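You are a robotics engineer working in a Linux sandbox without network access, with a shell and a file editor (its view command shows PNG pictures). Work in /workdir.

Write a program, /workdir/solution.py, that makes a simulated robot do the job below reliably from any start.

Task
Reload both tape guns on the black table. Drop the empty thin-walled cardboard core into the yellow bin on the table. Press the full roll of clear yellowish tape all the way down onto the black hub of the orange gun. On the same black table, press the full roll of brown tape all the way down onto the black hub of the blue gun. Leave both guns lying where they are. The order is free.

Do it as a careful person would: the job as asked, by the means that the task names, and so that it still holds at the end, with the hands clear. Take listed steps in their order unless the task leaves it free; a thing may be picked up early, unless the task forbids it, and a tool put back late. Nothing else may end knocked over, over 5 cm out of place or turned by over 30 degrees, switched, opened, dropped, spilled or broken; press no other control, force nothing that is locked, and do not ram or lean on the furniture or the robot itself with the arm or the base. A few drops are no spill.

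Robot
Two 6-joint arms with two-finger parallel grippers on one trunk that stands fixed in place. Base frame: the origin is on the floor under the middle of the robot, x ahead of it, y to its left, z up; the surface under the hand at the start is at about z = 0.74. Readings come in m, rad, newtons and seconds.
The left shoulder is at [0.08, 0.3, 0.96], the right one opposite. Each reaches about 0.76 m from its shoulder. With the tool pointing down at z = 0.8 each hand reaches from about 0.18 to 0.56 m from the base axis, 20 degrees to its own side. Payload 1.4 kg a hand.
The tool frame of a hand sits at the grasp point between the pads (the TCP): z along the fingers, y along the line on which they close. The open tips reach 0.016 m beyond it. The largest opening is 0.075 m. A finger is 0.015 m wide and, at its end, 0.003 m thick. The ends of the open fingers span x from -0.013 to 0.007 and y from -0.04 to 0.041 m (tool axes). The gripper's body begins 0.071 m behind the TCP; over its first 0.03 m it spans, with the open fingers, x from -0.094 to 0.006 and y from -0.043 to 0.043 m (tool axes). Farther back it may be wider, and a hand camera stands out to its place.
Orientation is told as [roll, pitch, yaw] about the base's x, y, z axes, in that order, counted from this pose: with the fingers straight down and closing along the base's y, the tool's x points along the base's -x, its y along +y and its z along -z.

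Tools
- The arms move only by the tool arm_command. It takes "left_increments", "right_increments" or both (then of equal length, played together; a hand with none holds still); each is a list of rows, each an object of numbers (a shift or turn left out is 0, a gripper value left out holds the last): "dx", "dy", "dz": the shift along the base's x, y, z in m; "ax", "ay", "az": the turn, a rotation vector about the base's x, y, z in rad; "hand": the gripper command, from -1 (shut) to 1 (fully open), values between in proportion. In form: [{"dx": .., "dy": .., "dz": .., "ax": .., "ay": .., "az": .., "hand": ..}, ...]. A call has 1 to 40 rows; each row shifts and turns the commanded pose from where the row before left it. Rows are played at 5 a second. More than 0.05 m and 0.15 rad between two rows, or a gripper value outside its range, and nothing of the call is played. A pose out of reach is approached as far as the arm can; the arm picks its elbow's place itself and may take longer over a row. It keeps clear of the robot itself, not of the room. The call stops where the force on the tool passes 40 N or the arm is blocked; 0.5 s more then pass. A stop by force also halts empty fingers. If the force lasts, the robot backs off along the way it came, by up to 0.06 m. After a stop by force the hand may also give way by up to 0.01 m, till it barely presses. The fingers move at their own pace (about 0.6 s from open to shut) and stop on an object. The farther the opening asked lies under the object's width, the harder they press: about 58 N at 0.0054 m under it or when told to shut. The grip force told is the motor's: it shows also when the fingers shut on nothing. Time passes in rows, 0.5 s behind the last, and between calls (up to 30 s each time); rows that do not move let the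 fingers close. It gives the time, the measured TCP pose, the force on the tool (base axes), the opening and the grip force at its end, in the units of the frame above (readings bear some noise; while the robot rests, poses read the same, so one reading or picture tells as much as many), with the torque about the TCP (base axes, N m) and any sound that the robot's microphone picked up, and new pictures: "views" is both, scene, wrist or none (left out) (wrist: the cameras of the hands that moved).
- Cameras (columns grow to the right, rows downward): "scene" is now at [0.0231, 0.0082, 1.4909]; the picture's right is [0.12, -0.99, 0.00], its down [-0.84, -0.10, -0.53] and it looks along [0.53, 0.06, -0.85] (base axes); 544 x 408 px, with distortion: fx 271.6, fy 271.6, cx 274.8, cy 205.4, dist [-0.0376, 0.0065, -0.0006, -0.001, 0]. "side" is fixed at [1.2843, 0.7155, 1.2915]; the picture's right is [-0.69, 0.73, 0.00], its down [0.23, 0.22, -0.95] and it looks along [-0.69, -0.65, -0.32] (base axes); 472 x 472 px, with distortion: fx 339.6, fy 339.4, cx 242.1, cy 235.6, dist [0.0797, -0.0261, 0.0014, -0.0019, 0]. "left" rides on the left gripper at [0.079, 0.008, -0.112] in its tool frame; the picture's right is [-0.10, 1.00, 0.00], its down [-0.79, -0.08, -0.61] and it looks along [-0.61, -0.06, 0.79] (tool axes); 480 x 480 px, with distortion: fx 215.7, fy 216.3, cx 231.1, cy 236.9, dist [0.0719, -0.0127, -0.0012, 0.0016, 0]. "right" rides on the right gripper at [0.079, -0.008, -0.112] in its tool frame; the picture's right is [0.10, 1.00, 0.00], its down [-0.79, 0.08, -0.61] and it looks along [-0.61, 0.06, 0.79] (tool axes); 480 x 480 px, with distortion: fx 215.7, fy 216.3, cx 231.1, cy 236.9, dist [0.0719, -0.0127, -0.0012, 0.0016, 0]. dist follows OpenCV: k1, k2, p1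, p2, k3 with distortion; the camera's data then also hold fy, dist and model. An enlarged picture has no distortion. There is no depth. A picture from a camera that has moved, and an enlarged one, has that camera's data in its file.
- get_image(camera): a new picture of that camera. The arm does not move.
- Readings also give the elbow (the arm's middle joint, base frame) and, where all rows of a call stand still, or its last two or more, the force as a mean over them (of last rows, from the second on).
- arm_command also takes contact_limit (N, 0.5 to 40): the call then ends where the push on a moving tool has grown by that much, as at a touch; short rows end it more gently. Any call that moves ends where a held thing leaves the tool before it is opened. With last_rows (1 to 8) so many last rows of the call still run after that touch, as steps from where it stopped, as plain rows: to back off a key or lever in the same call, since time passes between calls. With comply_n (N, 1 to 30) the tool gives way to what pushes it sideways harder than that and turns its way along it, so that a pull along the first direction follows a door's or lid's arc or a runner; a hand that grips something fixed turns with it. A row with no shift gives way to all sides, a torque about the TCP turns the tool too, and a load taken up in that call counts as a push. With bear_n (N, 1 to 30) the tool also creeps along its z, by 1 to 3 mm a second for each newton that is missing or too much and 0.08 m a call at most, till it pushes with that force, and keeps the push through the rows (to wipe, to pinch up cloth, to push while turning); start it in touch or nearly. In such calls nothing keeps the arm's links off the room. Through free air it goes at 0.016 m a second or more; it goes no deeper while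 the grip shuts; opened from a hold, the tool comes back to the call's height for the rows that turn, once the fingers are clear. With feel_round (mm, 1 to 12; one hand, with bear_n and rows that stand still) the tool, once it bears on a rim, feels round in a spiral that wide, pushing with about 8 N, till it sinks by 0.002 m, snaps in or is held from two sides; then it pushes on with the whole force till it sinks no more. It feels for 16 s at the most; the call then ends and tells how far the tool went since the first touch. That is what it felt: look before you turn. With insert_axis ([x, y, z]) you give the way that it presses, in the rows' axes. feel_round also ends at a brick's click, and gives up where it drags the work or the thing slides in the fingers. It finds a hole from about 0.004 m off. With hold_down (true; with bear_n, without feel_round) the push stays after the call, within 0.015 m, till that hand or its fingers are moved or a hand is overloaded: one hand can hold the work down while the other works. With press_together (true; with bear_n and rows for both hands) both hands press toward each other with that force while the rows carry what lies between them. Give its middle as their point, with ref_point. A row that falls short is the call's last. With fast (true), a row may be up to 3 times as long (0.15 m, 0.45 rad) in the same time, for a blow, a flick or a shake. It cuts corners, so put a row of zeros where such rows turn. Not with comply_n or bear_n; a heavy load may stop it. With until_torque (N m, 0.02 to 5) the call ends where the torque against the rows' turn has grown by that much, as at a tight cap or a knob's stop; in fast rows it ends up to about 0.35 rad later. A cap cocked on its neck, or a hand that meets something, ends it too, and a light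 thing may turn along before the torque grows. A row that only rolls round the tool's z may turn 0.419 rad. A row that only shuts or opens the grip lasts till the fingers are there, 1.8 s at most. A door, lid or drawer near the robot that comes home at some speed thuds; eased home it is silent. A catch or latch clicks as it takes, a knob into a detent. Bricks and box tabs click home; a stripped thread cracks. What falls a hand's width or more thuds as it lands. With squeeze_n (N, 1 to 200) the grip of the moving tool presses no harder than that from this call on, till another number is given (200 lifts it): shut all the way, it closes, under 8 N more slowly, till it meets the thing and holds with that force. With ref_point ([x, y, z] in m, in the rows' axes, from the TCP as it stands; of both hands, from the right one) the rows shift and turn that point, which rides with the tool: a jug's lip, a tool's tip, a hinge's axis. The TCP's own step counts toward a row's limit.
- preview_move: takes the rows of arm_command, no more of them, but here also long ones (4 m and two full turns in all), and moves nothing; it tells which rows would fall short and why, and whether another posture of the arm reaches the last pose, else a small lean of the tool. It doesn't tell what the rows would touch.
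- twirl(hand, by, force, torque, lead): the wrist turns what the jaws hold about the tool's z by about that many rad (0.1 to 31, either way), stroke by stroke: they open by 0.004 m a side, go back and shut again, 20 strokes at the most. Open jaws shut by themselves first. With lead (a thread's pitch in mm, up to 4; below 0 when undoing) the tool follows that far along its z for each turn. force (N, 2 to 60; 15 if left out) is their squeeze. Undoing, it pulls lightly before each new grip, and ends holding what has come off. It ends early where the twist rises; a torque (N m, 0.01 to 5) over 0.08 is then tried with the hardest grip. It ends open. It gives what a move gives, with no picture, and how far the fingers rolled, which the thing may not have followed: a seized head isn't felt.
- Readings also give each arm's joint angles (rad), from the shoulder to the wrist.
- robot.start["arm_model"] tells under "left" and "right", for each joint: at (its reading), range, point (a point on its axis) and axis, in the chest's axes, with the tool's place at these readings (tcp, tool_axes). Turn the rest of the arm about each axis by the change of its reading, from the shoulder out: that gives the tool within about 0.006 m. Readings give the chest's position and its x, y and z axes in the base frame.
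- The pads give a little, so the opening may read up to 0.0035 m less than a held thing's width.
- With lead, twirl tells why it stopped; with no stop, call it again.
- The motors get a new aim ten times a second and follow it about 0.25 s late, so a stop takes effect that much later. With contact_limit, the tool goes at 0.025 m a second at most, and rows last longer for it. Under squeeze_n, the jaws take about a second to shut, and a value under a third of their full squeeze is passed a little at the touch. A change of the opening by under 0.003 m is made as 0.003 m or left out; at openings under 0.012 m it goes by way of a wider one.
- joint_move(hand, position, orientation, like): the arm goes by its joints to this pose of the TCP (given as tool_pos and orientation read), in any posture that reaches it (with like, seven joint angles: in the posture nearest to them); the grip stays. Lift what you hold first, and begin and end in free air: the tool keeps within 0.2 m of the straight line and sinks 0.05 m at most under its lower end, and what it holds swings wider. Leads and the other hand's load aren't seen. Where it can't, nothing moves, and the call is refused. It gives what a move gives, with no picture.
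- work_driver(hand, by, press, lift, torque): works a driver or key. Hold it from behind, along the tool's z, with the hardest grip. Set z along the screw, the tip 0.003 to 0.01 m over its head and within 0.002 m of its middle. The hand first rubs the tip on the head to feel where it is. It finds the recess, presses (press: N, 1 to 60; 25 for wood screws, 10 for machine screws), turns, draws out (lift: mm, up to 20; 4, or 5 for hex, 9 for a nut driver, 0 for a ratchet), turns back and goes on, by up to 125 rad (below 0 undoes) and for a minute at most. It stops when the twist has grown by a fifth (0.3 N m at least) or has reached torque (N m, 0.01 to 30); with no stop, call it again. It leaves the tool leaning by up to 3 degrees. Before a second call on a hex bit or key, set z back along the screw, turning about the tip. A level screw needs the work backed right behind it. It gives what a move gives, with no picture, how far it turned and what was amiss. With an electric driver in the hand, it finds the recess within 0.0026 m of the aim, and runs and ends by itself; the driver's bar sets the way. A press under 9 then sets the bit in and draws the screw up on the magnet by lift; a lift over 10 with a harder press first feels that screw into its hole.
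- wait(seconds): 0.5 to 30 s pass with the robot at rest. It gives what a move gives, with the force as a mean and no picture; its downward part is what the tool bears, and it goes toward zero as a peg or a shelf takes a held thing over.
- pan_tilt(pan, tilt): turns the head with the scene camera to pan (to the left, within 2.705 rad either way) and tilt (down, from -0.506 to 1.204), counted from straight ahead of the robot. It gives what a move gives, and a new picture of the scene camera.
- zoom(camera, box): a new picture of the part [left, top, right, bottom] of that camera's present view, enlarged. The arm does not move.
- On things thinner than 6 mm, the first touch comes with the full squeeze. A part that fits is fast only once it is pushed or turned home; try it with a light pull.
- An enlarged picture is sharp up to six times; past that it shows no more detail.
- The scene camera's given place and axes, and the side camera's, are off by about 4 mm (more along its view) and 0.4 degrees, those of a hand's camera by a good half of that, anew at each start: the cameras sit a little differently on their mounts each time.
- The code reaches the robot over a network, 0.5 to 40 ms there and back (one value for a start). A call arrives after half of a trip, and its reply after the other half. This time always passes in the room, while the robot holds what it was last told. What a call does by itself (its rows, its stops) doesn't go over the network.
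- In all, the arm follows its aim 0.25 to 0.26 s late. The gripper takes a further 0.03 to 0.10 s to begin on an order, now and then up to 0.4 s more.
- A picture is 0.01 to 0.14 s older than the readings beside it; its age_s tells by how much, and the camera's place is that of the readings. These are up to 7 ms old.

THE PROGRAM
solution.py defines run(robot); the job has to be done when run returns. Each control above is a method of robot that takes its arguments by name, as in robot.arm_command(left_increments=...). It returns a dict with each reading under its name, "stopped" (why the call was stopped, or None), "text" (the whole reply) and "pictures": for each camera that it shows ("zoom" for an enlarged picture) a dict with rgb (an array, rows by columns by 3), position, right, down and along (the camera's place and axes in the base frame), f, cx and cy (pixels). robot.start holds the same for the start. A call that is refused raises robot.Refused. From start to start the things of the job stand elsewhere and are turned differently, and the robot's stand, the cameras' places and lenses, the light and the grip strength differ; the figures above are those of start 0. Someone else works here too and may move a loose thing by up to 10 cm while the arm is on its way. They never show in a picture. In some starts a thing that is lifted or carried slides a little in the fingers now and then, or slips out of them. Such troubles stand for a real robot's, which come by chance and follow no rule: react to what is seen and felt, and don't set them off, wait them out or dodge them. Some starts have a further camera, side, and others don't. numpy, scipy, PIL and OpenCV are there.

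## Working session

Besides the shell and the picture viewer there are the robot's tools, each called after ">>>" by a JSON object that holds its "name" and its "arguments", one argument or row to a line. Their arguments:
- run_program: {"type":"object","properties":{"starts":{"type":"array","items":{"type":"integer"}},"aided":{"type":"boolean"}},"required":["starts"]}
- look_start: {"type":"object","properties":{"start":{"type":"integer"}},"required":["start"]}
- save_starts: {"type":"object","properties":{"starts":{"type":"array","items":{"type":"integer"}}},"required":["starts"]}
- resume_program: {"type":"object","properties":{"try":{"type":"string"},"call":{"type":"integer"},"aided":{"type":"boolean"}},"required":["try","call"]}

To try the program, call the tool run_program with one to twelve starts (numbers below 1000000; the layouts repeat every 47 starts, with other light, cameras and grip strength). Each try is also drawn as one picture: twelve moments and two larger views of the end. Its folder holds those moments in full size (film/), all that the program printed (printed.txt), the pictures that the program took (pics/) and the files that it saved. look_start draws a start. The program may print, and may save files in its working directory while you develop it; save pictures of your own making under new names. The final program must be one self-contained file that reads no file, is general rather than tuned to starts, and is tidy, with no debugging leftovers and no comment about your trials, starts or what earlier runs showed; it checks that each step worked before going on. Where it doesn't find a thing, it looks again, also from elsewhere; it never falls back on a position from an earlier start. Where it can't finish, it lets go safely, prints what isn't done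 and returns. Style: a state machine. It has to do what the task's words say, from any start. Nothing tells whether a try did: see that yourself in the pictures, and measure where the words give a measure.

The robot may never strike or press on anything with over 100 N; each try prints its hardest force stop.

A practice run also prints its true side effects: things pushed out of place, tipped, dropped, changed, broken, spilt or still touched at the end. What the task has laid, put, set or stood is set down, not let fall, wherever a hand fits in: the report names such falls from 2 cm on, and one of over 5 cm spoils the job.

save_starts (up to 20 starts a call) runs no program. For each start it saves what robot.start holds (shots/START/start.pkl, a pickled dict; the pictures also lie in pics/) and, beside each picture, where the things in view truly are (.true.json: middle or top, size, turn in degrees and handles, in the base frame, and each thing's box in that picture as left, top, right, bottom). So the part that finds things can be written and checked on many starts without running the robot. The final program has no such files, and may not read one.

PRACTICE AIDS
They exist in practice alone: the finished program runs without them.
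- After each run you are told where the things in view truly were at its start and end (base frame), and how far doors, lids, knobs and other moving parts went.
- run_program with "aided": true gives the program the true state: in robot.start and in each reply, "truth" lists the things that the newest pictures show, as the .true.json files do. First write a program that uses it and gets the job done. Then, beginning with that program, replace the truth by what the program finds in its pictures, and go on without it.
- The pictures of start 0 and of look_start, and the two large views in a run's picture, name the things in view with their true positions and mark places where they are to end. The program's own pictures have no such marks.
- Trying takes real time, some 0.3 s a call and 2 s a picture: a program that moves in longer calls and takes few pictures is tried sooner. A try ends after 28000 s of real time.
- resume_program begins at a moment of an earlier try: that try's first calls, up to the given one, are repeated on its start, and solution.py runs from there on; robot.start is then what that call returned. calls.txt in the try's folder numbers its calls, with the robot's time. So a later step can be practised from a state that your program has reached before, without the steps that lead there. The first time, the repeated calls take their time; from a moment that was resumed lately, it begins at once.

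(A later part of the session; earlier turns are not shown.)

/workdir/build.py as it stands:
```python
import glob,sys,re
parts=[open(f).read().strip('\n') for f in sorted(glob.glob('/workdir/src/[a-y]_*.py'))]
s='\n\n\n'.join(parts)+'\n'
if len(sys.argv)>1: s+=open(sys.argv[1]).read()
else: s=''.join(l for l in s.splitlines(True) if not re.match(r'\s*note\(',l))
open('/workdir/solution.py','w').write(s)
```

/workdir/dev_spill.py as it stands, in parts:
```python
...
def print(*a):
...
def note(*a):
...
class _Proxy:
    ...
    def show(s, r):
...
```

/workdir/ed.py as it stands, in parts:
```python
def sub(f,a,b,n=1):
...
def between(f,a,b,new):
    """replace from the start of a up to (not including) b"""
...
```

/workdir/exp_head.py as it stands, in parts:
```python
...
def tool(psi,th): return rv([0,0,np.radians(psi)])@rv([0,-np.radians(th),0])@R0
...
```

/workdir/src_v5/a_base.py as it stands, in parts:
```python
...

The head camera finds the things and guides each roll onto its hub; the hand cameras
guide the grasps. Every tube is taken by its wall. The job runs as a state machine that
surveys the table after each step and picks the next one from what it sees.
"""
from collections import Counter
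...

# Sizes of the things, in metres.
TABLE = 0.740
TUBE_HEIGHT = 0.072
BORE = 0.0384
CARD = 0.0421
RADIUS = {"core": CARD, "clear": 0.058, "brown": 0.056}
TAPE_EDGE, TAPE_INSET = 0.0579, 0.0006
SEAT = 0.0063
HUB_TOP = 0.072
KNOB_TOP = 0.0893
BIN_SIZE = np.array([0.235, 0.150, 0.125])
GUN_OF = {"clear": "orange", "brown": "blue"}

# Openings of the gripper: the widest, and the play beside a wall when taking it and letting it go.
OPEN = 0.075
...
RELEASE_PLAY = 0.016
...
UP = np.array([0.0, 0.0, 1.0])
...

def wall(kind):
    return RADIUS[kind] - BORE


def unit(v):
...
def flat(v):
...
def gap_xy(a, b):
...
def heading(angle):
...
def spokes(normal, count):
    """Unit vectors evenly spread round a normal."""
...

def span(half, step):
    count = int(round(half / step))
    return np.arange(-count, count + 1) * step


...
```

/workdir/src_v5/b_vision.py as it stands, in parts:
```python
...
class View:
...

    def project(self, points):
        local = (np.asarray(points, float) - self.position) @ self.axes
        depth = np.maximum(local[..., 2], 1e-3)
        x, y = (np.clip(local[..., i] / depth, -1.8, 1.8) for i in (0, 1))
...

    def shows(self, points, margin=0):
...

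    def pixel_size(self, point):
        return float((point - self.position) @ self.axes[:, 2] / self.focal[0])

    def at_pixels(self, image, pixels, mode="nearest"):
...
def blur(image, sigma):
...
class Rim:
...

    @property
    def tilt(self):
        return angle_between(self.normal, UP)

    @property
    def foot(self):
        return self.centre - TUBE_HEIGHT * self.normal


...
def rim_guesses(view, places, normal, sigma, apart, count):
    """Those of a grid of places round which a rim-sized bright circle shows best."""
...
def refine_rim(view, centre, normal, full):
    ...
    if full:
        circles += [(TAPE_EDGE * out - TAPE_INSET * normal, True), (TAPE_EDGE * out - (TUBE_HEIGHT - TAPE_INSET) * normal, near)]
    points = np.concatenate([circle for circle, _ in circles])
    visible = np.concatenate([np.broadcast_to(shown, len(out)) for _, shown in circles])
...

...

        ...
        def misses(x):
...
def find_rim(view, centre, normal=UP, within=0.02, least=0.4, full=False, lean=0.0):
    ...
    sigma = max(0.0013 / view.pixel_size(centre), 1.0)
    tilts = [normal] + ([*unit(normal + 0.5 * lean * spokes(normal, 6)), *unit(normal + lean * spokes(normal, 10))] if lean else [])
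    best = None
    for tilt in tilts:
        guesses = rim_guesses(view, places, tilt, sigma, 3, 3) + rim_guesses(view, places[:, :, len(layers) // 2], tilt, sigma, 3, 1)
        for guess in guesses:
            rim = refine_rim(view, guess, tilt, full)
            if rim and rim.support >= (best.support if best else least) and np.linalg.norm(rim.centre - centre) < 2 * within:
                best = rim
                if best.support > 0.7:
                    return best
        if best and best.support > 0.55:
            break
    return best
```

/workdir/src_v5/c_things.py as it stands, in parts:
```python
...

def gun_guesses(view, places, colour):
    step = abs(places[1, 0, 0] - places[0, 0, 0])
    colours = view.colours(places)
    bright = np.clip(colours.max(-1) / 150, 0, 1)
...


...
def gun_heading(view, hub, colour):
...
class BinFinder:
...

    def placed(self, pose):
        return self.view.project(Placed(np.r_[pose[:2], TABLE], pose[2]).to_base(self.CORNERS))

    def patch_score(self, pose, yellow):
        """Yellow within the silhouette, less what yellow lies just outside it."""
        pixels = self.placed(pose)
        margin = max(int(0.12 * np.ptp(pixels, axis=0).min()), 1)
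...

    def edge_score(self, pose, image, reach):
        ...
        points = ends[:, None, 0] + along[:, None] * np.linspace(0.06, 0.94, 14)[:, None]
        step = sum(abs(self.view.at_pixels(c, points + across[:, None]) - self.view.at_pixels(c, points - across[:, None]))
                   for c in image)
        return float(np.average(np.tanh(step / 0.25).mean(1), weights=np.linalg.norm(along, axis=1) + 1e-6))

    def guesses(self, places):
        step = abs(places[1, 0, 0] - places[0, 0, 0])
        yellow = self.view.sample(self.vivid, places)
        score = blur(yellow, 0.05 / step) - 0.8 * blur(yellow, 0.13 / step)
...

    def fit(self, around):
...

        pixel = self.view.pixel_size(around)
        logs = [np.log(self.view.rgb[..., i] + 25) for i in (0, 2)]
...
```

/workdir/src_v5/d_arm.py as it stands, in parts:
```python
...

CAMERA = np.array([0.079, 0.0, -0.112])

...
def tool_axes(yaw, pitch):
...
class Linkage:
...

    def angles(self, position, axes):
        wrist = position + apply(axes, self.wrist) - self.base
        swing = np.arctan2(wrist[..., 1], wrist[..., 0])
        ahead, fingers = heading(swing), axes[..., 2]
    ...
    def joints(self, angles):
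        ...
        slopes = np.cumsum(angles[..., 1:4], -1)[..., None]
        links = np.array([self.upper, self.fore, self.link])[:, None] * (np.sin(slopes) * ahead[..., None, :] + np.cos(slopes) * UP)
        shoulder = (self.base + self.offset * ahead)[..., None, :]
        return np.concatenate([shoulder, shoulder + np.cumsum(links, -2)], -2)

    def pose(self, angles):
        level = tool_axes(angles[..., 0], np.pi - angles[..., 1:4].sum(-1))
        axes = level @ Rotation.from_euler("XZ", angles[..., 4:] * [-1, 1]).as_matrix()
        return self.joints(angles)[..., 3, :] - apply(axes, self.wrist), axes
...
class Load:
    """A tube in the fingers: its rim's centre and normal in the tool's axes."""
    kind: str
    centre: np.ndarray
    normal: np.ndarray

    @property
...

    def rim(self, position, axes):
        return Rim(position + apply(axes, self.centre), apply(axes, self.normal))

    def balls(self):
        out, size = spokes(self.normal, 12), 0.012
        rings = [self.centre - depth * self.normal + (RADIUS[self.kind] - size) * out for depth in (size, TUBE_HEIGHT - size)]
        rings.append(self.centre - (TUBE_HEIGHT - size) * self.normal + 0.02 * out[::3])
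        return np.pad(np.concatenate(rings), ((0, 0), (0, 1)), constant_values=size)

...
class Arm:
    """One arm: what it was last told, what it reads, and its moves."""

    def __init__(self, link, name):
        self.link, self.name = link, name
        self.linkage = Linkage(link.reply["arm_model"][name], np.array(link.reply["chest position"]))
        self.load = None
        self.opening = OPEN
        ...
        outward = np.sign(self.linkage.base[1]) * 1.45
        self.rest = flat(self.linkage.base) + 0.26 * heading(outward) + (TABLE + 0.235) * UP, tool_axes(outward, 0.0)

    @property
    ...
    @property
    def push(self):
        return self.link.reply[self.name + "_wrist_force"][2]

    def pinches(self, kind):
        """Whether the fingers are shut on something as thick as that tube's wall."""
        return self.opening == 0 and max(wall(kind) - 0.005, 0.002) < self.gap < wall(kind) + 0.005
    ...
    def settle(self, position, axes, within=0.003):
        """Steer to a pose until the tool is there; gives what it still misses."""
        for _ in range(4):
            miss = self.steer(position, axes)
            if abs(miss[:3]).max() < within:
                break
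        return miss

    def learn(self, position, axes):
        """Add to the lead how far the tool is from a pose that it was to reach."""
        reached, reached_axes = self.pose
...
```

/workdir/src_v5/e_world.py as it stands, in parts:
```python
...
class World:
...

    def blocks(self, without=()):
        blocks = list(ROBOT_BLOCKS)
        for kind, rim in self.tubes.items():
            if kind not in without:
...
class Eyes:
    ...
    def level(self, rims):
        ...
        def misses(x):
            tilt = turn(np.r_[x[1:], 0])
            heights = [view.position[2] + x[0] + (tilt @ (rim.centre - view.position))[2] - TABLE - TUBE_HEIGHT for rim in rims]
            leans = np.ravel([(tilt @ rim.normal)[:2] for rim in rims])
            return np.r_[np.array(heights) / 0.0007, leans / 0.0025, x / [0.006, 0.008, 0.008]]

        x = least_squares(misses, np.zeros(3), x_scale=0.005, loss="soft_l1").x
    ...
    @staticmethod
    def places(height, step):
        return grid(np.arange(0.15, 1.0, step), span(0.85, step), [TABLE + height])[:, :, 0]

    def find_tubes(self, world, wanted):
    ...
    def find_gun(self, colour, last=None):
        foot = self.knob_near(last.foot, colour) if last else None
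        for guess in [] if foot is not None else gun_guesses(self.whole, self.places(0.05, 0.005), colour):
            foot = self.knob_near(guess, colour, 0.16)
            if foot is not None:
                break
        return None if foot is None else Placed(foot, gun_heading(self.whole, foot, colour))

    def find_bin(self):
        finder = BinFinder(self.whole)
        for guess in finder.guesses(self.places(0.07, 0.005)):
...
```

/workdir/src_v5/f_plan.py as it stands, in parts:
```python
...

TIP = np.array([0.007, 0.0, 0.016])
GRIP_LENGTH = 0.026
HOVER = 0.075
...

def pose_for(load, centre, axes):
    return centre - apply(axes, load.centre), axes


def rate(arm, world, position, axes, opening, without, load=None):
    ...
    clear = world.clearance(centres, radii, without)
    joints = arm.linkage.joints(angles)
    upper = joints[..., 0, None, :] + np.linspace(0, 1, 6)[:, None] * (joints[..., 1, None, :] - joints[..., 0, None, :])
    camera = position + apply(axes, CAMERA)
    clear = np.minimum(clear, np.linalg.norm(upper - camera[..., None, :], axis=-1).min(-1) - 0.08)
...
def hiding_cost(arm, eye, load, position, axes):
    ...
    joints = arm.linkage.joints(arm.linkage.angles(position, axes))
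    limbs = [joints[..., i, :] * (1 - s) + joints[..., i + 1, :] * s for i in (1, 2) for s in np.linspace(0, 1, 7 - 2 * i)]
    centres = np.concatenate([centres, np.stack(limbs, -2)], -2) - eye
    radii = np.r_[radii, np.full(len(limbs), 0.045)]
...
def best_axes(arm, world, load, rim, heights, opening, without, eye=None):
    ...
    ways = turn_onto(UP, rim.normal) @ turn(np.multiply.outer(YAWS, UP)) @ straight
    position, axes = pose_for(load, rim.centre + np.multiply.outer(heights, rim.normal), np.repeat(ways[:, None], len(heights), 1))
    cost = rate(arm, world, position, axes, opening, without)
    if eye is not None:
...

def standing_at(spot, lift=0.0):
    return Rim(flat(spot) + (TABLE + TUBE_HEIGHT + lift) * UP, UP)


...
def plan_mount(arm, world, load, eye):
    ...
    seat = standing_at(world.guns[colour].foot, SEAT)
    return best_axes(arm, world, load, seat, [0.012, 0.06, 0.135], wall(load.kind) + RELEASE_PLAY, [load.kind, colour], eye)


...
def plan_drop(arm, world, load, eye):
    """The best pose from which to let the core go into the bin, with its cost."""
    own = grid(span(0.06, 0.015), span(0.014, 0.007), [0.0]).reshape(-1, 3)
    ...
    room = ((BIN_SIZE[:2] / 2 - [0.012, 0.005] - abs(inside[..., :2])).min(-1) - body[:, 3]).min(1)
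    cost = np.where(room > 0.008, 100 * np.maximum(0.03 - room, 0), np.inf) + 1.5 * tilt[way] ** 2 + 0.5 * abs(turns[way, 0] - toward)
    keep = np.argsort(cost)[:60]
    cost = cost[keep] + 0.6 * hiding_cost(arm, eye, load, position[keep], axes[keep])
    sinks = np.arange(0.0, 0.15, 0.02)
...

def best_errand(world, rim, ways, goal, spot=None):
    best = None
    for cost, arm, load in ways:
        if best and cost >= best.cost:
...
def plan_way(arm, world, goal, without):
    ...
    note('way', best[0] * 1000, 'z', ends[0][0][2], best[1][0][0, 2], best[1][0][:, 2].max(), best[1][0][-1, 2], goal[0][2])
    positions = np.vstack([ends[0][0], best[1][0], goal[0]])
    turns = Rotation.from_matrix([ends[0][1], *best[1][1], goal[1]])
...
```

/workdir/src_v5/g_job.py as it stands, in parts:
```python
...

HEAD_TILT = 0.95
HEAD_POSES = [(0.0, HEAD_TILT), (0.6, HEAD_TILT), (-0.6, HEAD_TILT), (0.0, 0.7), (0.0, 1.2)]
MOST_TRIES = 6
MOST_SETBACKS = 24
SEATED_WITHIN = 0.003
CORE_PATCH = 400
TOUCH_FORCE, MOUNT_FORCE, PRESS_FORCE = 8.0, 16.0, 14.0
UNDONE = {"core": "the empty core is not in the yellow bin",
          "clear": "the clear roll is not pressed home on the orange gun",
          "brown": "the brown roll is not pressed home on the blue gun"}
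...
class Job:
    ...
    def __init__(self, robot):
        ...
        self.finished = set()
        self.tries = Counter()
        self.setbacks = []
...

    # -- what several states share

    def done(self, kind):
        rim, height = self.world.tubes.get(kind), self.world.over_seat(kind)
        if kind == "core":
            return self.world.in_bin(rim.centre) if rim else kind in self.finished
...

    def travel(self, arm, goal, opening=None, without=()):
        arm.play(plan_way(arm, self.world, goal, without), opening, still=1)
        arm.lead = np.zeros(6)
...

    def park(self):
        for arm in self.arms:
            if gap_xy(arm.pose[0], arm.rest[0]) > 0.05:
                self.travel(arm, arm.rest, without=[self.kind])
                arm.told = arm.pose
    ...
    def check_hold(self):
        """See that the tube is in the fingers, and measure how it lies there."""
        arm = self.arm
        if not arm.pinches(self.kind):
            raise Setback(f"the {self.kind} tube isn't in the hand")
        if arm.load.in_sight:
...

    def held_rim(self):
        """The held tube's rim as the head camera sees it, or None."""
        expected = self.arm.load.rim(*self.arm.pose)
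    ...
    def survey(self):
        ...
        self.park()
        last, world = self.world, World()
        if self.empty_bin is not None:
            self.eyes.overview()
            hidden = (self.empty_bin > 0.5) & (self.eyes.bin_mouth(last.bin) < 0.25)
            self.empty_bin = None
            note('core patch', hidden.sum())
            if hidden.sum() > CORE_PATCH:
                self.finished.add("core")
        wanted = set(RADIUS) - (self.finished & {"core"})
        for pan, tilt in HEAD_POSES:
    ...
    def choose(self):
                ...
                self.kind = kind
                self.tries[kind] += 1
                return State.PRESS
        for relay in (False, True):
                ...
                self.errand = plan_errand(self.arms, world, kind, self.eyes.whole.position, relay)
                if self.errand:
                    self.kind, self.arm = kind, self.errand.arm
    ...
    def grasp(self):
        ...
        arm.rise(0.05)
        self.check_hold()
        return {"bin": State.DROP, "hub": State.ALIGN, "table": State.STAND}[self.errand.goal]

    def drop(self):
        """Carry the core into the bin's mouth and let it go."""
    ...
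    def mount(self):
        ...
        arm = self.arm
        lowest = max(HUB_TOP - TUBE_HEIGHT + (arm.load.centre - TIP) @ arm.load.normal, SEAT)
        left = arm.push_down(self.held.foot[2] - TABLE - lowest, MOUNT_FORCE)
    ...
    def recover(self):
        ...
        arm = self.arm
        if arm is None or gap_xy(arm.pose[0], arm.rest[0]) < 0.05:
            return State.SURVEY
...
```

```bash
cd /workdir; cat > /tmp/e.py <<'E'
import sys; sys.path.insert(0,'/workdir')
from ed import *
# ---- base
sub('a_base.py','''The head camera finds the things and guides each roll onto its hub; the hand cameras
guide the grasps. Every tube is taken by its wall. The job runs as a state machine that
surveys the table after each step and picks the next one from what it sees.
''','''The core and the two rolls are all "tubes": each is found by the bright cardboard rim at its
upper end and is taken by its wall. The head camera finds the things and guides each roll
onto its hub; the hand cameras guide the grasps and the pressing. The job is a state machine
that surveys the table after each step and picks the next one from what it sees:

    SURVEY -> CHOOSE -> APPROACH -> GRASP -> DROP            -> SURVEY    (core into the bin)
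                                          -> ALIGN -> MOUNT  -> SURVEY    (roll onto its hub)
                                          -> STAND           -> SURVEY    (to a handier place)
                     -> PRESS                                -> SURVEY    (roll all the way down)
                     -> END

A step whose check fails leads to RECOVER, which sets down what is held and clears the hand.
''')
between('a_base.py','# Sizes of the things','# Openings of the gripper','''# Sizes of the things, in metres.
TABLE = 0.740                                   # height of the table's top
TUBE_HEIGHT = 0.072
BORE, CARD = 0.0384, 0.0421                     # inner and outer radius of the cardboard
RADIUS = {"core": CARD, "clear": 0.058, "brown": 0.056}
TAPE_EDGE, TAPE_INSET = 0.0579, 0.0006          # a full roll's outer edge: radius, depth under the rim
SEAT, HUB_TOP, KNOB_TOP = 0.0063, 0.072, 0.0893  # heights of a gun's parts over the table
BIN_SIZE = np.array([0.235, 0.150, 0.125])
GUN_OF = {"clear": "orange", "brown": "blue"}

''')
sub('a_base.py','''def wall(kind):
''','''def wall(kind):
    """The thickness of a tube's wall."""
''')
sub('a_base.py','''def span(half, step):
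''','''def span(half, step):
    """Evenly spaced values from -half to half."""
''')
# ---- vision
sub('b_vision.py','''        circles += [(TAPE_EDGE * out - TAPE_INSET * normal, True), (TAPE_EDGE * out - (TUBE_HEIGHT - TAPE_INSET) * normal, near)]
''','''        circles.append((TAPE_EDGE * out - TAPE_INSET * normal, True))
        circles.append((TAPE_EDGE * out - (TUBE_HEIGHT - TAPE_INSET) * normal, near))
''')
between('b_vision.py','    tilts = [normal] + (',None,'''    tilts = [normal]
    if lean:
        tilts += [*unit(normal + 0.5 * lean * spokes(normal, 6)), *unit(normal + lean * spokes(normal, 10))]
    best = None
    for tilt in tilts:
        guesses = rim_guesses(view, places, tilt, sigma, 3, 3)
        guesses += rim_guesses(view, places[:, :, len(layers) // 2], tilt, sigma, 3, 1)
        for guess in guesses:
            rim = refine_rim(view, guess, tilt, full)
            if rim is None or np.linalg.norm(rim.centre - centre) >= 2 * within:
                continue
            if rim.support > 0.7:
                return rim
            if rim.support >= (best.support if best else least):
                best = rim
        if best and best.support > 0.55:
            break
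    return best
''')
sub('b_vision.py','''    def project(self, points):
''','''    def project(self, points):
        """The pixels at which points of the base frame show."""
''')
sub('b_vision.py','''    def pixel_size(self, point):
''','''    def pixel_size(self, point):
        """How many metres a pixel spans at a point."""
''')
# ---- things
sub('c_things.py','''def gun_guesses(view, places, colour):
''','''def gun_guesses(view, places, colour):
    """Those of a grid of places round which most of a gun's colour shows."""
''')
sub('c_things.py','''        step = sum(abs(self.view.at_pixels(c, points + across[:, None]) - self.view.at_pixels(c, points - across[:, None]))
                   for c in image)
''','''        left, right = points + across[:, None], points - across[:, None]
        step = sum(abs(self.view.at_pixels(channel, left) - self.view.at_pixels(channel, right)) for channel in image)
''')
sub('c_things.py','''    def guesses(self, places):
''','''    def guesses(self, places):
        """Those of a grid of places at which a bin-sized patch of vivid yellow shows."""
''')
between('c_things.py','        pixel = self.view.pixel_size(around)',None,'''        def patch(pose):
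            return self.patch_score(pose, self.yellow)

        def patch_and_edges(width):
            sigma = max(width / self.view.pixel_size(around), 0.7)
            image = [blur(np.log(self.view.rgb[..., i] + 25), sigma) for i in (0, 2)]
            return lambda pose: patch(pose) + self.edge_score(pose, image, 1.5 * sigma)

        coarse, fine = patch_and_edges(0.005), patch_and_edges(0.001)
        rough = [polish(patch, np.r_[around[:2], angle], 0.03) for angle in np.arange(8) * np.pi / 4]
        rough.sort(key=lambda fit: -fit[1])
        poses = [pose + [0, 0, flip] for pose, _ in rough[:3] for flip in (0, np.pi)]
        fits = [polish(fine, polish(coarse, pose, 0.01)[0], 0.003) for pose in poses]
        pose, score = max(fits, key=lambda fit: fit[1])
        return pose, score + self.patch_score(pose, self.vivid)
''')
sub('c_things.py','''    def placed(self, pose):
''','''    def corners(self, pose):
        """The pixels of the bin's corners."""
''')
sub('c_things.py','self.placed(pose)','self.corners(pose)',2)
# ---- arm
sub('d_arm.py','CAMERA = np.array([0.079, 0.0, -0.112])','CAMERA = np.array([0.079, 0.0, -0.112])         # the hand camera, in the tool\'s axes')
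sub('d_arm.py','''        links = np.array([self.upper, self.fore, self.link])[:, None] * (np.sin(slopes) * ahead[..., None, :] + np.cos(slopes) * UP)
''','''        lengths = np.array([self.upper, self.fore, self.link])[:, None]
        links = lengths * (np.sin(slopes) * ahead[..., None, :] + np.cos(slopes) * UP)
''')
sub('d_arm.py','''    def angles(self, position, axes):
''','''    def angles(self, position, axes):
        """The angles that put the tool at a pose."""
''')
sub('d_arm.py','''    def pose(self, angles):
''','''    def pose(self, angles):
        """The tool's pose at these angles."""
''')
sub('d_arm.py','''        out, size = spokes(self.normal, 12), 0.012
        rings = [self.centre - depth * self.normal + (RADIUS[self.kind] - size) * out for depth in (size, TUBE_HEIGHT - size)]
        rings.append(self.centre - (TUBE_HEIGHT - size) * self.normal + 0.02 * out[::3])
''','''        """Balls (x, y, z, radius) that fill the tube, in the tool's axes."""
        out, size = spokes(self.normal, 12), 0.012
        top, bottom = (self.centre - depth * self.normal for depth in (size, TUBE_HEIGHT - size))
        ring = (RADIUS[self.kind] - size) * out
        rings = [top + ring, bottom + ring, bottom + 0.02 * out[::3]]
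''')
sub('d_arm.py','''    def rim(self, position, axes):
''','''    @property
    def depth(self):
        """How far the fingertips reach into the tube."""
        return (self.centre - TIP) @ self.normal

    def rim(self, position, axes):
''')
sub('d_arm.py','''in the tool's axes


class Setback''','''in the tool's axes
TIP = np.array([0.007, 0.0, 0.016])             # the fingertips' leading corner, likewise


class Setback''')
sub('f_plan.py','TIP = np.array([0.007, 0.0, 0.016])\n','')
sub('d_arm.py','''        self.rest = flat(self.linkage.base) + 0.26 * heading(outward) + (TABLE + 0.235) * UP, tool_axes(outward, 0.0)
''','''        aside = flat(self.linkage.base) + 0.26 * heading(outward) + (TABLE + 0.235) * UP
        self.rest = aside, tool_axes(outward, 0.0)
''')
sub('d_arm.py','''    """One arm: what it was last told, what it reads, and its moves."""
''','''    """One arm: what it was last told, what it reads, and its moves.

    The soft joints stop short of what they are told, so the arm keeps a lead (shift and turn)
    that it adds to its orders.
    """
''')
sub('d_arm.py','''    def push(self):
''','''    def push(self):
        """The upward force on the tool."""
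''')
sub('d_arm.py','''    def pinches(self, kind):
''','''    @property
    def parked(self):
        return gap_xy(self.pose[0], self.rest[0]) < 0.05

    def pinches(self, kind):
''')
sub('d_arm.py','''        """Steer to a pose until the tool is there; gives what it still misses."""
        for _ in range(4):
            miss = self.steer(position, axes)
            if abs(miss[:3]).max() < within:
                break
        return miss
''','''        """Steer to a pose again and again until the tool is there."""
        for _ in range(4):
            if abs(self.steer(position, axes)[:3]).max() < within:
                break
''')
sub('d_arm.py','''that it was to reach."""''','''that it was to reach; gives that miss."""''')
# ---- world
sub('e_world.py','''            heights = [view.position[2] + x[0] + (tilt @ (rim.centre - view.position))[2] - TABLE - TUBE_HEIGHT for rim in rims]
            leans = np.ravel([(tilt @ rim.normal)[:2] for rim in rims])
            return np.r_[np.array(heights) / 0.0007, leans / 0.0025, x / [0.006, 0.008, 0.008]]
''','''            heights = np.array([view.position[2] + x[0] + (tilt @ (rim.centre - view.position))[2] for rim in rims])
            leans = np.ravel([(tilt @ rim.normal)[:2] for rim in rims])
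            return np.r_[(heights - TABLE - TUBE_HEIGHT) / 0.0007, leans / 0.0025, x / [0.006, 0.008, 0.008]]
''')
sub('e_world.py','''    def blocks(self, without=()):
''','''    def blocks(self, without=()):
        """All obstacles as upright blocks, less the tubes and the guns' hubs named in `without`."""
''')
sub('e_world.py','''    def places(height, step):
''','''    def places(height, step):
        """A grid over all that is in front of the robot, at a height over the table."""
''')
sub('e_world.py','''        foot = self.knob_near(last.foot, colour) if last else None
        for guess in [] if foot is not None else gun_guesses(self.whole, self.places(0.05, 0.005), colour):
            foot = self.knob_near(guess, colour, 0.16)
            if foot is not None:
                break
        return None if foot is None else Placed(foot, gun_heading(self.whole, foot, colour))

    def find_bin(self):
''','''        """A gun, sought first where it was last seen and then wherever its colour shows; or None."""
        searches = [(last.foot, 0.03)] if last else []
        searches += [(guess, 0.16) for guess in gun_guesses(self.whole, self.places(0.05, 0.005), colour)]
        for around, within in searches:
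            foot = self.knob_near(around, colour, within)
            if foot is not None:
                return Placed(foot, gun_heading(self.whole, foot, colour))
        return None

    def find_bin(self):
''')
# ---- plan
between('f_plan.py','GRIP_LENGTH = 0.026','YAWS =','''GRIP_LENGTH = 0.026                             # how far the fingers reach along a wall
HOVER = 0.075                                   # height over a rim from which the hand comes down
WAY_CLEARANCE, SAG_PER_REACH = 0.025, 0.06      # room kept on the way, and more per metre of reach
''')
sub('f_plan.py','''def pose_for(load, centre, axes):
''','''def pose_for(load, centre, axes):
    """The tool's pose that puts a load's rim at a centre."""
''')
sub('f_plan.py','''    joints = arm.linkage.joints(angles)
    upper = joints[..., 0, None, :] + np.linspace(0, 1, 6)[:, None] * (joints[..., 1, None, :] - joints[..., 0, None, :])
''','''    shoulder, elbow = (arm.linkage.joints(angles)[..., i, None, :] for i in (0, 1))
    upper = shoulder + np.linspace(0, 1, 6)[:, None] * (elbow - shoulder)
''')
sub('f_plan.py','''    limbs = [joints[..., i, :] * (1 - s) + joints[..., i + 1, :] * s for i in (1, 2) for s in np.linspace(0, 1, 7 - 2 * i)]
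''','''    limbs = [joints[..., i, :] * (1 - share) + joints[..., i + 1, :] * share
             for i, count in ((1, 5), (2, 3)) for share in np.linspace(0, 1, count)]
''')
sub('f_plan.py','''    position, axes = pose_for(load, rim.centre + np.multiply.outer(heights, rim.normal), np.repeat(ways[:, None], len(heights), 1))
''','''    centres = rim.centre + np.multiply.outer(heights, rim.normal)
    position, axes = pose_for(load, centres, np.repeat(ways[:, None], len(heights), 1))
''')
sub('f_plan.py','''def standing_at(spot, lift=0.0):
''','''def standing_at(spot, lift=0.0):
    """The rim of a tube that stands upright at a spot, or that much above it."""
''')
sub('f_plan.py','''    return best_axes(arm, world, load, seat, [0.012, 0.06, 0.135], wall(load.kind) + RELEASE_PLAY, [load.kind, colour], eye)
''','''    opening = wall(load.kind) + RELEASE_PLAY
    return best_axes(arm, world, load, seat, [0.012, 0.06, 0.135], opening, [load.kind, colour], eye)
''')
sub('f_plan.py','''    cost = np.where(room > 0.008, 100 * np.maximum(0.03 - room, 0), np.inf) + 1.5 * tilt[way] ** 2 + 0.5 * abs(turns[way, 0] - toward)
''','''    cost = np.where(room > 0.008, 100 * np.maximum(0.03 - room, 0), np.inf)
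    cost += 1.5 * tilt[way] ** 2 + 0.5 * abs(turns[way, 0] - toward)
''')
sub('f_plan.py','''    """The best pose from which to let the core go into the bin, with its cost."""''','''    """The best pose from which to let the core go into the bin: cost, and position, axes, the way down to it."""''')
sub('f_plan.py','''def best_errand(world, rim, ways, goal, spot=None):
''','''def best_errand(world, rim, ways, goal, spot=None):
    """The cheapest of the ranked ways with which the tube can also be picked up, or None."""
''')
between('f_plan.py','''    positions = np.vstack([ends[0][0]''',None,'''    return paced([ends[0], *zip(*best[1]), goal], 0.028 if arm.load else 0.04)


def paced(poses, pace):
    """A way through poses, cut into rows of about `pace` metres that start and end gently."""
    positions = np.array([position for position, _ in poses])
    turns = Rotation.from_matrix([axes for _, axes in poses])
    shifts, spins = np.linalg.norm(np.diff(positions, axis=0), axis=1), (turns[1:] * turns[:-1].inv()).magnitude()
    times = np.r_[0, np.cumsum(np.maximum(shifts / pace, spins / 0.12) + 1e-6)]
    count = int(times[-1] * 1.15) + 2
    share = np.arange(1, count + 1) / count
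    moments = np.minimum(times[-1] * (share - 0.5 * np.sin(2 * np.pi * share) / (2 * np.pi)), times[-1])
    places = np.stack([np.interp(moments, times, values) for values in positions.T], -1)
    return list(zip(places, Slerp(times, turns)(moments).as_matrix()))
''')
# ---- job
between('g_job.py','HEAD_TILT = 0.95','UNDONE = ','''HEAD_TILT = 0.95
HEAD_POSES = [(0.0, HEAD_TILT), (0.6, HEAD_TILT), (-0.6, HEAD_TILT), (0.0, 0.7), (0.0, 1.2)]
MOST_TRIPS, MOST_PRESSES = 8, 4                 # for each tube
MOST_SETBACKS = 24                              # after so many, no new step is begun
SEATED_WITHIN = 0.003                           # a roll this near to its seat is home
SAFE_DEPTH = 0.010                              # a shallower hold is taken anew
CORE_PATCH = 400                                # square millimetres of the bin's yellow that a core in it hides
TOUCH_FORCE, MOUNT_FORCE, PRESS_FORCE = 8.0, 16.0, 14.0
''')
between('g_job.py','        self.tries = Counter()','    # -- what several','''        self.trips, self.presses = Counter(), Counter()
        self.setbacks = []

    def run(self):
        steps = {State.SURVEY: self.survey, State.CHOOSE: self.choose, State.APPROACH: self.approach,
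                 State.GRASP: self.grasp, State.DROP: self.drop, State.ALIGN: self.align, State.MOUNT: self.mount,
                 State.STAND: self.stand, State.PRESS: self.press, State.RECOVER: self.recover}
        state = State.SURVEY
        while state is not State.END:
            try:
                state = steps[state]()
            except Setback as setback:
                print(f"Setback in {state.name}: {setback}.")
                self.setbacks.append(state)
                state = State.RECOVER if len(self.setbacks) < MOST_SETBACKS + 4 else State.END
        for kind, text in UNDONE.items():
            if not self.done(kind):
                print(f"Not done: {text}.")

''')
sub('g_job.py','''    def done(self, kind):
''','''    def done(self, kind):
        """Whether the last survey shows a tube where it belongs; a roll must have been pressed, too."""
''')
sub('g_job.py','''    def travel(self, arm, goal, opening=None, without=()):
''','''    def workable(self, kind):
        """Whether a tube still needs work, and it and its goal have been found."""
        goal = self.world.bin if kind == "core" else self.world.guns.get(GUN_OF[kind])
        return goal is not None and kind in self.world.tubes and not self.done(kind)

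    def travel(self, arm, goal, opening=None, without=()):
        """Move an arm to a pose by a way that is clear of the things."""
''')
sub('g_job.py','''            if gap_xy(arm.pose[0], arm.rest[0]) > 0.05:
''','''            if not arm.parked:
''')
sub('g_job.py','''    def park(self):
''','''    def park(self):
        """Bring both hands to the sides, clear of the things and out of the head camera's view."""
''')
between('g_job.py','''        world = self.world
        todo = [''','''                if self.errand:''','''        if len(self.setbacks) >= MOST_SETBACKS:
            return State.END
        todo = [kind for kind in RADIUS if self.workable(kind)]
        on_hub = [kind for kind in todo if self.world.over_seat(kind) is not None]
        for kind in on_hub:
            if self.presses[kind] < MOST_PRESSES:
                self.kind = kind
                self.presses[kind] += 1
                return State.PRESS
        loose = [kind for kind in todo if kind not in on_hub and self.trips[kind] < MOST_TRIPS]
        for relay in (False, True):
            for kind in loose:
                self.errand = plan_errand(self.arms, self.world, kind, self.eyes.whole.position, relay)
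''')
sub('g_job.py','''                    self.tries[kind] += 1
''','''                    self.trips[kind] += 1
''')
sub('g_job.py','''        self.check_hold()
        return {"bin"''','''        self.check_hold()
        if arm.load.depth < SAFE_DEPTH:
            raise Setback(f"the {self.kind} tube hangs on the very fingertips")
        return {"bin"''')
sub('g_job.py','(arm.load.centre - TIP) @ arm.load.normal, SEAT)','arm.load.depth, SEAT)')
sub('g_job.py','''        arm = self.arm
        for spot in sorted([self.errand.spot, *free_spots(self.world, self.kind)], key=lambda s: gap_xy(s, self.errand.spot)):
''','''        arm, wish = self.arm, self.errand.spot
        for spot in sorted([wish, *free_spots(self.world, self.kind)], key=lambda spot: gap_xy(spot, wish)):
''')
sub('g_job.py','if arm is None or gap_xy(arm.pose[0], arm.rest[0]) < 0.05:','if arm is None or arm.parked:')
sub('g_job.py','''        last, world = self.world, World()
        if self.empty_bin is not None:
            self.eyes.overview()
            hidden = (self.empty_bin > 0.5) & (self.eyes.bin_mouth(last.bin) < 0.25)
            self.empty_bin = None
            note('core patch', hidden.sum())
            if hidden.sum() > CORE_PATCH:
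                self.finished.add("core")
''','''        if self.empty_bin is not None:
            self.check_bin()
        last, world = self.world, World()
''')
sub('g_job.py','''    def held_rim(self):
''','''    def check_bin(self):
        """See whether the core has arrived: it hides yellow that showed while the bin was empty."""
        self.eyes.overview()
        hidden = (self.empty_bin > 0.5) & (self.eyes.bin_mouth(self.world.bin) < 0.25)
        self.empty_bin = None
        note('core patch', hidden.sum())
        if hidden.sum() > CORE_PATCH:
            self.finished.add("core")

    def held_rim(self):
''')
E
python3 /tmp/e.py && python3 build.py && python3 -c "import solution" && awk 'length>120{print FILENAME": "FNR}' solution.py; sed -n '/^# -* the job/,$p' solution.py
```

```text
# ---------------------------------------------------------------- the job

HEAD_TILT = 0.95
HEAD_POSES = [(0.0, HEAD_TILT), (0.6, HEAD_TILT), (-0.6, HEAD_TILT), (0.0, 0.7), (0.0, 1.2)]
MOST_TRIPS, MOST_PRESSES = 8, 4                 # for each tube
MOST_SETBACKS = 24                              # after so many, no new step is begun
SEATED_WITHIN = 0.003                           # a roll this near to its seat is home
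SAFE_DEPTH = 0.010                              # a shallower hold is taken anew
CORE_PATCH = 400                                # square millimetres of the bin's yellow that a core in it hides
TOUCH_FORCE, MOUNT_FORCE, PRESS_FORCE = 8.0, 16.0, 14.0
UNDONE = {"core": "the empty core is not in the yellow bin",
          "clear": "the clear roll is not pressed home on the orange gun",
          "brown": "the brown roll is not pressed home on the blue gun"}


class State(Enum):
    SURVEY = auto()
    CHOOSE = auto()
    APPROACH = auto()
    GRASP = auto()
    DROP = auto()
    ALIGN = auto()
    MOUNT = auto()
    STAND = auto()
    PRESS = auto()
    RECOVER = auto()
    END = auto()


class Job:
    """The state machine. Each state is a method that returns the next state or raises a Setback."""

    def __init__(self, robot):
        self.link = Link(robot)
        self.arms = [Arm(self.link, name) for name in ("left", "right")]
        self.eyes = Eyes(self.link)
        self.world = World()
        self.kind = self.arm = self.errand = self.held = self.empty_bin = None
        self.finished = set()
        self.trips, self.presses = Counter(), Counter()
        self.setbacks = []

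    def run(self):
        steps = {State.SURVEY: self.survey, State.CHOOSE: self.choose, State.APPROACH: self.approach,
                 State.GRASP: self.grasp, State.DROP: self.drop, State.ALIGN: self.align, State.MOUNT: self.mount,
                 State.STAND: self.stand, State.PRESS: self.press, State.RECOVER: self.recover}
        state = State.SURVEY
        while state is not State.END:
            try:
                state = steps[state]()
            except Setback as setback:
                print(f"Setback in {state.name}: {setback}.")
                self.setbacks.append(state)
                state = State.RECOVER if len(self.setbacks) < MOST_SETBACKS + 4 else State.END
        for kind, text in UNDONE.items():
            if not self.done(kind):
                print(f"Not done: {text}.")

    # -- what several states share

    def done(self, kind):
        """Whether the last survey shows a tube where it belongs; a roll must have been pressed, too."""
        rim, height = self.world.tubes.get(kind), self.world.over_seat(kind)
        if kind == "core":
            return self.world.in_bin(rim.centre) if rim else kind in self.finished
        return kind in self.finished and height is not None and height < SEATED_WITHIN

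    def workable(self, kind):
        """Whether a tube still needs work, and it and its goal have been found."""
        goal = self.world.bin if kind == "core" else self.world.guns.get(GUN_OF[kind])
        return goal is not None and kind in self.world.tubes and not self.done(kind)

    def travel(self, arm, goal, opening=None, without=()):
        """Move an arm to a pose by a way that is clear of the things."""
        arm.play(plan_way(arm, self.world, goal, without), opening, still=1)
        arm.lead = np.zeros(6)
        arm.learn(*goal)

    def park(self):
        """Bring both hands to the sides, clear of the things and out of the head camera's view."""
        for arm in self.arms:
            if not arm.parked:
                self.travel(arm, arm.rest, without=[self.kind])
                arm.told = arm.pose

    def rim_near(self, view, rim, **options):
        return find_rim(view, rim.centre, rim.normal, full=self.kind != "core", **options)

    def sight(self, rim, within):
        """A tube by the hand camera: its rim as the arm must aim for it, and the hand's skew."""
        seen = self.rim_near(self.eyes.from_hand(self.arm), rim, within=0.03, lean=0.12)
        if seen:
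            skew, position = turn_onto(rim.normal, seen.normal), self.arm.pose[0]
            centre = position + skew.T @ (seen.centre - position)
            if np.linalg.norm(centre - rim.centre) < within:
                return Rim(centre, rim.normal), skew
        raise Setback(f"the {self.kind} tube isn't where it was")

    def check_hold(self):
        """See that the tube is in the fingers, and measure how it lies there."""
        arm = self.arm
        if not arm.pinches(self.kind):
            raise Setback(f"the {self.kind} tube isn't in the hand")
        if arm.load.in_sight:
            position, axes = arm.pose
            seen = self.rim_near(self.eyes.from_hand(arm), arm.load.rim(position, axes), least=0.35, lean=0.2)
            if seen is None:
                raise Setback(f"the {self.kind} tube isn't seen in the hand")
            arm.load = Load(self.kind, (seen.centre - position) @ axes, seen.normal @ axes)

    def check_bin(self):
        """See whether the core has arrived: it hides yellow that showed while the bin was empty."""
        self.eyes.overview()
        hidden = (self.empty_bin > 0.5) & (self.eyes.bin_mouth(self.world.bin) < 0.25)
        self.empty_bin = None
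        if hidden.sum() > CORE_PATCH:
            self.finished.add("core")

    def held_rim(self):
        """The held tube's rim as the head camera sees it, or None."""
        expected = self.arm.load.rim(*self.arm.pose)
        return self.rim_near(self.eyes.close_up(expected.centre, 0.08), expected, within=0.025, lean=0.2)

    def let_go(self, play):
        """Open the fingers on a tube that has its support, and draw them out of it."""
        arm = self.arm
        arm.relax()
        arm.grip(wall(self.kind) + play)
        arm.load = None
        arm.rise(0.06)

    # -- the states

    def survey(self):
        """Take the arms out of the way and look at the whole table."""
        self.park()
        if self.empty_bin is not None:
            self.check_bin()
        last, world = self.world, World()
        wanted = set(RADIUS) - (self.finished & {"core"})
        for pan, tilt in HEAD_POSES:
            self.eyes.aim(pan, tilt)
            world.bin = world.bin or self.eyes.find_bin()
            self.eyes.find_tubes(world, wanted)
            for colour in GUN_OF.values():
                gun = world.guns.get(colour) or self.eyes.find_gun(colour, last.guns.get(colour))
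                if gun:
                    world.guns[colour] = gun
            if world.bin and len(world.guns) == len(GUN_OF) and wanted <= set(world.tubes):
                break
        self.world = world
        return State.CHOOSE

    def choose(self):
        """Pick the next step from what the table shows."""
        if len(self.setbacks) >= MOST_SETBACKS:
            return State.END
        todo = [kind for kind in RADIUS if self.workable(kind)]
        on_hub = [kind for kind in todo if self.world.over_seat(kind) is not None]
        for kind in on_hub:
            if self.presses[kind] < MOST_PRESSES:
                self.kind = kind
                self.presses[kind] += 1
                return State.PRESS
        loose = [kind for kind in todo if kind not in on_hub and self.trips[kind] < MOST_TRIPS]
        for relay in (False, True):
            for kind in loose:
                self.errand = plan_errand(self.arms, self.world, kind, self.eyes.whole.position, relay)
                if self.errand:
                    self.kind, self.arm = kind, self.errand.arm
                    self.finished.discard(kind)
                    self.trips[kind] += 1
                    self.face_goal()
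                    return State.APPROACH
        return State.END

    def face_goal(self):
        """Turn the head to where the tube is to go, and take a fresh look at that place."""
        goal = self.world.bin if self.kind == "core" else self.world.guns[GUN_OF[self.kind]]
        self.eyes.aim(bearing(goal.foot), HEAD_TILT)
        if self.kind == "core":
            self.world.bin = self.eyes.find_bin() or goal
            self.empty_bin = self.eyes.bin_mouth(self.world.bin)
        else:
            foot = self.eyes.knob_near(goal.foot, GUN_OF[self.kind])
            if foot is None:
                raise Setback(f"the {GUN_OF[self.kind]} gun's hub isn't where it was")
            goal.foot = foot

    def approach(self):
        """Bring the open fingers round the tube's wall, guided by the hand camera."""
        arm, load, axes, rim = self.arm, self.errand.load, self.errand.axes, self.world.tubes[self.kind]
        self.travel(arm, pose_for(load, rim.centre + HOVER * rim.normal, axes), wall(self.kind) + GRASP_PLAY)
        for leeway, height, within in ((0.04, 0.04, 0.005), (0.012, 0.0, 0.003)):
            rim, skew = self.sight(rim, leeway)
            arm.settle(pose_for(load, rim.centre + height * rim.normal, axes)[0], skew @ axes, within)
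        if load.in_sight:
            rim, _ = self.sight(rim, 0.012)
        miss = pose_for(load, rim.centre, axes)[0] - arm.pose[0]
        if np.linalg.norm(miss) > 0.009:
            raise Setback("the fingers don't get down beside the wall")
        return State.GRASP

    def grasp(self):
        """Shut the fingers, lift a little and see that the tube came along."""
        arm = self.arm
        arm.grip(0.0)
        if not arm.pinches(self.kind):
            raise Setback(f"the fingers shut to {arm.gap * 1000:.0f} mm, which isn't the wall")
        arm.load = self.errand.load
        arm.rise(0.05)
        self.check_hold()
        if arm.load.depth < SAFE_DEPTH:
            raise Setback(f"the {self.kind} tube hangs on the very fingertips")
        return {"bin": State.DROP, "hub": State.ALIGN, "table": State.STAND}[self.errand.goal]

    def drop(self):
        """Carry the core into the bin's mouth and let it go."""
        arm = self.arm
        cost, way = plan_drop(arm, self.world, arm.load, self.eyes.whole.position)
        if not np.isfinite(cost):
            raise Setback("the bin can't be reached with this hold")
        position, axes, sink = way
        self.travel(arm, (position + sink * UP, axes), without=["core"])
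        if self.eyes.has_moved(self.world.bin.foot, "yellow"):
            raise Setback("the bin isn't where it was")
        self.check_hold()
        seen = self.held_rim()
        if seen:
            position = position + arm.load.rim(*arm.pose).centre - seen.centre
        for share in (0.5, 0.0):
            arm.steer(position + share * sink * UP, axes)
        arm.grip(DROP_OPENING)
        arm.grip(0.0)
        if arm.pinches("core"):
            raise Setback("the core hangs on a finger")
        arm.load = None
        arm.rise(sink)
        return State.SURVEY

    def align(self):
        """Carry the roll over its hub and line it up, guided by the head camera."""
        arm, colour = self.arm, GUN_OF[self.kind]
        hub = self.world.guns[colour].foot
        cost, axes = plan_mount(arm, self.world, arm.load, self.eyes.whole.position)
        if not np.isfinite(cost):
            raise Setback("the hub can't be reached with this hold")
        self.travel(arm, pose_for(arm.load, standing_at(hub, 0.14).centre, axes), without=[self.kind])
        if self.eyes.has_moved(hub, colour):
            raise Setback(f"the {colour} gun isn't where it was")
        self.check_hold()
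        for attempt, height in enumerate((0.125, 0.11, 0.096, 0.084, 0.084, 0.084, 0.096, 0.084, 0.084, 0.084, 0.084)):
            rim = self.held = self.held_rim()
            if rim is None:
                raise Setback(f"the head camera doesn't see the held {self.kind} roll")
            leeway = max(1.0, attempt / 6)
            if rim.foot[2] < TABLE + 0.092 and gap_xy(rim.foot, hub) < 0.0025 * leeway and rim.tilt < 0.025 * leeway:
                return State.MOUNT
            (position, axes), straight = arm.pose, turn_onto(rim.normal, UP)
            arm.steer(hub + height * UP + straight @ (position - rim.foot), straight @ axes)
        raise Setback("the roll can't be lined up with the hub")

    def mount(self):
        """Push the roll down over the hub as far as the inner finger can go, and let it go."""
        arm = self.arm
        lowest = max(HUB_TOP - TUBE_HEIGHT + arm.load.depth, SEAT)
        left = arm.push_down(self.held.foot[2] - TABLE - lowest, MOUNT_FORCE)
        if lowest + left > 0.045:
            raise Setback("the roll jams on top of the hub")
        self.let_go(RELEASE_PLAY)
        return State.SURVEY

    def stand(self):
        """Set the held tube down on the free place nearest to the errand's spot."""
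        arm, wish = self.arm, self.errand.spot
        for spot in sorted([wish, *free_spots(self.world, self.kind)], key=lambda spot: gap_xy(spot, wish)):
            cost, axes = plan_stand(arm, self.world, arm.load, spot)
            if np.isfinite(cost):
                goal = pose_for(arm.load, standing_at(spot, 0.045).centre, axes)
                self.travel(arm, goal, without=[self.kind])
                arm.steer(*goal)
                arm.push_down(0.09, TOUCH_FORCE)
                self.let_go(GRASP_PLAY)
                return State.SURVEY
        raise Setback("no free place is within reach")

    def press(self):
        """Press on the roll's face with both fingertips."""
        rim = self.world.tubes[self.kind]
        options = [(plan_press(arm, self.world, self.kind, rim), arm) for arm in self.arms]
        (cost, axes, offset), arm = min(options, key=lambda option: option[0][0])
        if not np.isfinite(cost):
            raise Setback("no hand reaches the roll to press it")
        self.arm = arm
        self.travel(arm, (rim.centre + offset + HOVER * UP, axes), OPEN)
        for leeway, height in ((0.04, 0.035), (0.012, 0.012)):
            rim, skew = self.sight(rim, leeway)
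            arm.settle(rim.centre + offset + height * UP, skew @ axes, 0.005)
        arm.push_down(0.1, PRESS_FORCE * (1.7 if self.kind in self.finished else 1.0))
        arm.relax()
        arm.rise(0.06)
        self.finished.add(self.kind)
        return State.SURVEY

    def recover(self):
        """Get the hand clear after a setback; a tube that is still held is set down first."""
        arm = self.arm
        if arm is None or arm.parked:
            return State.SURVEY
        if arm.load and arm.pinches(self.kind):
            if self.setbacks[-2:] != [State.STAND] * 2:
                self.errand.spot = self.world.tubes[self.kind].foot
                if arm.push > TOUCH_FORCE:
                    arm.relax()
                arm.rise(0.05)
                return State.STAND
            arm.push_down(0.3, TOUCH_FORCE)
        if arm.opening == 0:
            self.let_go(GRASP_PLAY)
        else:
            arm.relax()
            arm.rise(0.06)
        return State.SURVEY


def run(robot):
    Job(robot).run()
```

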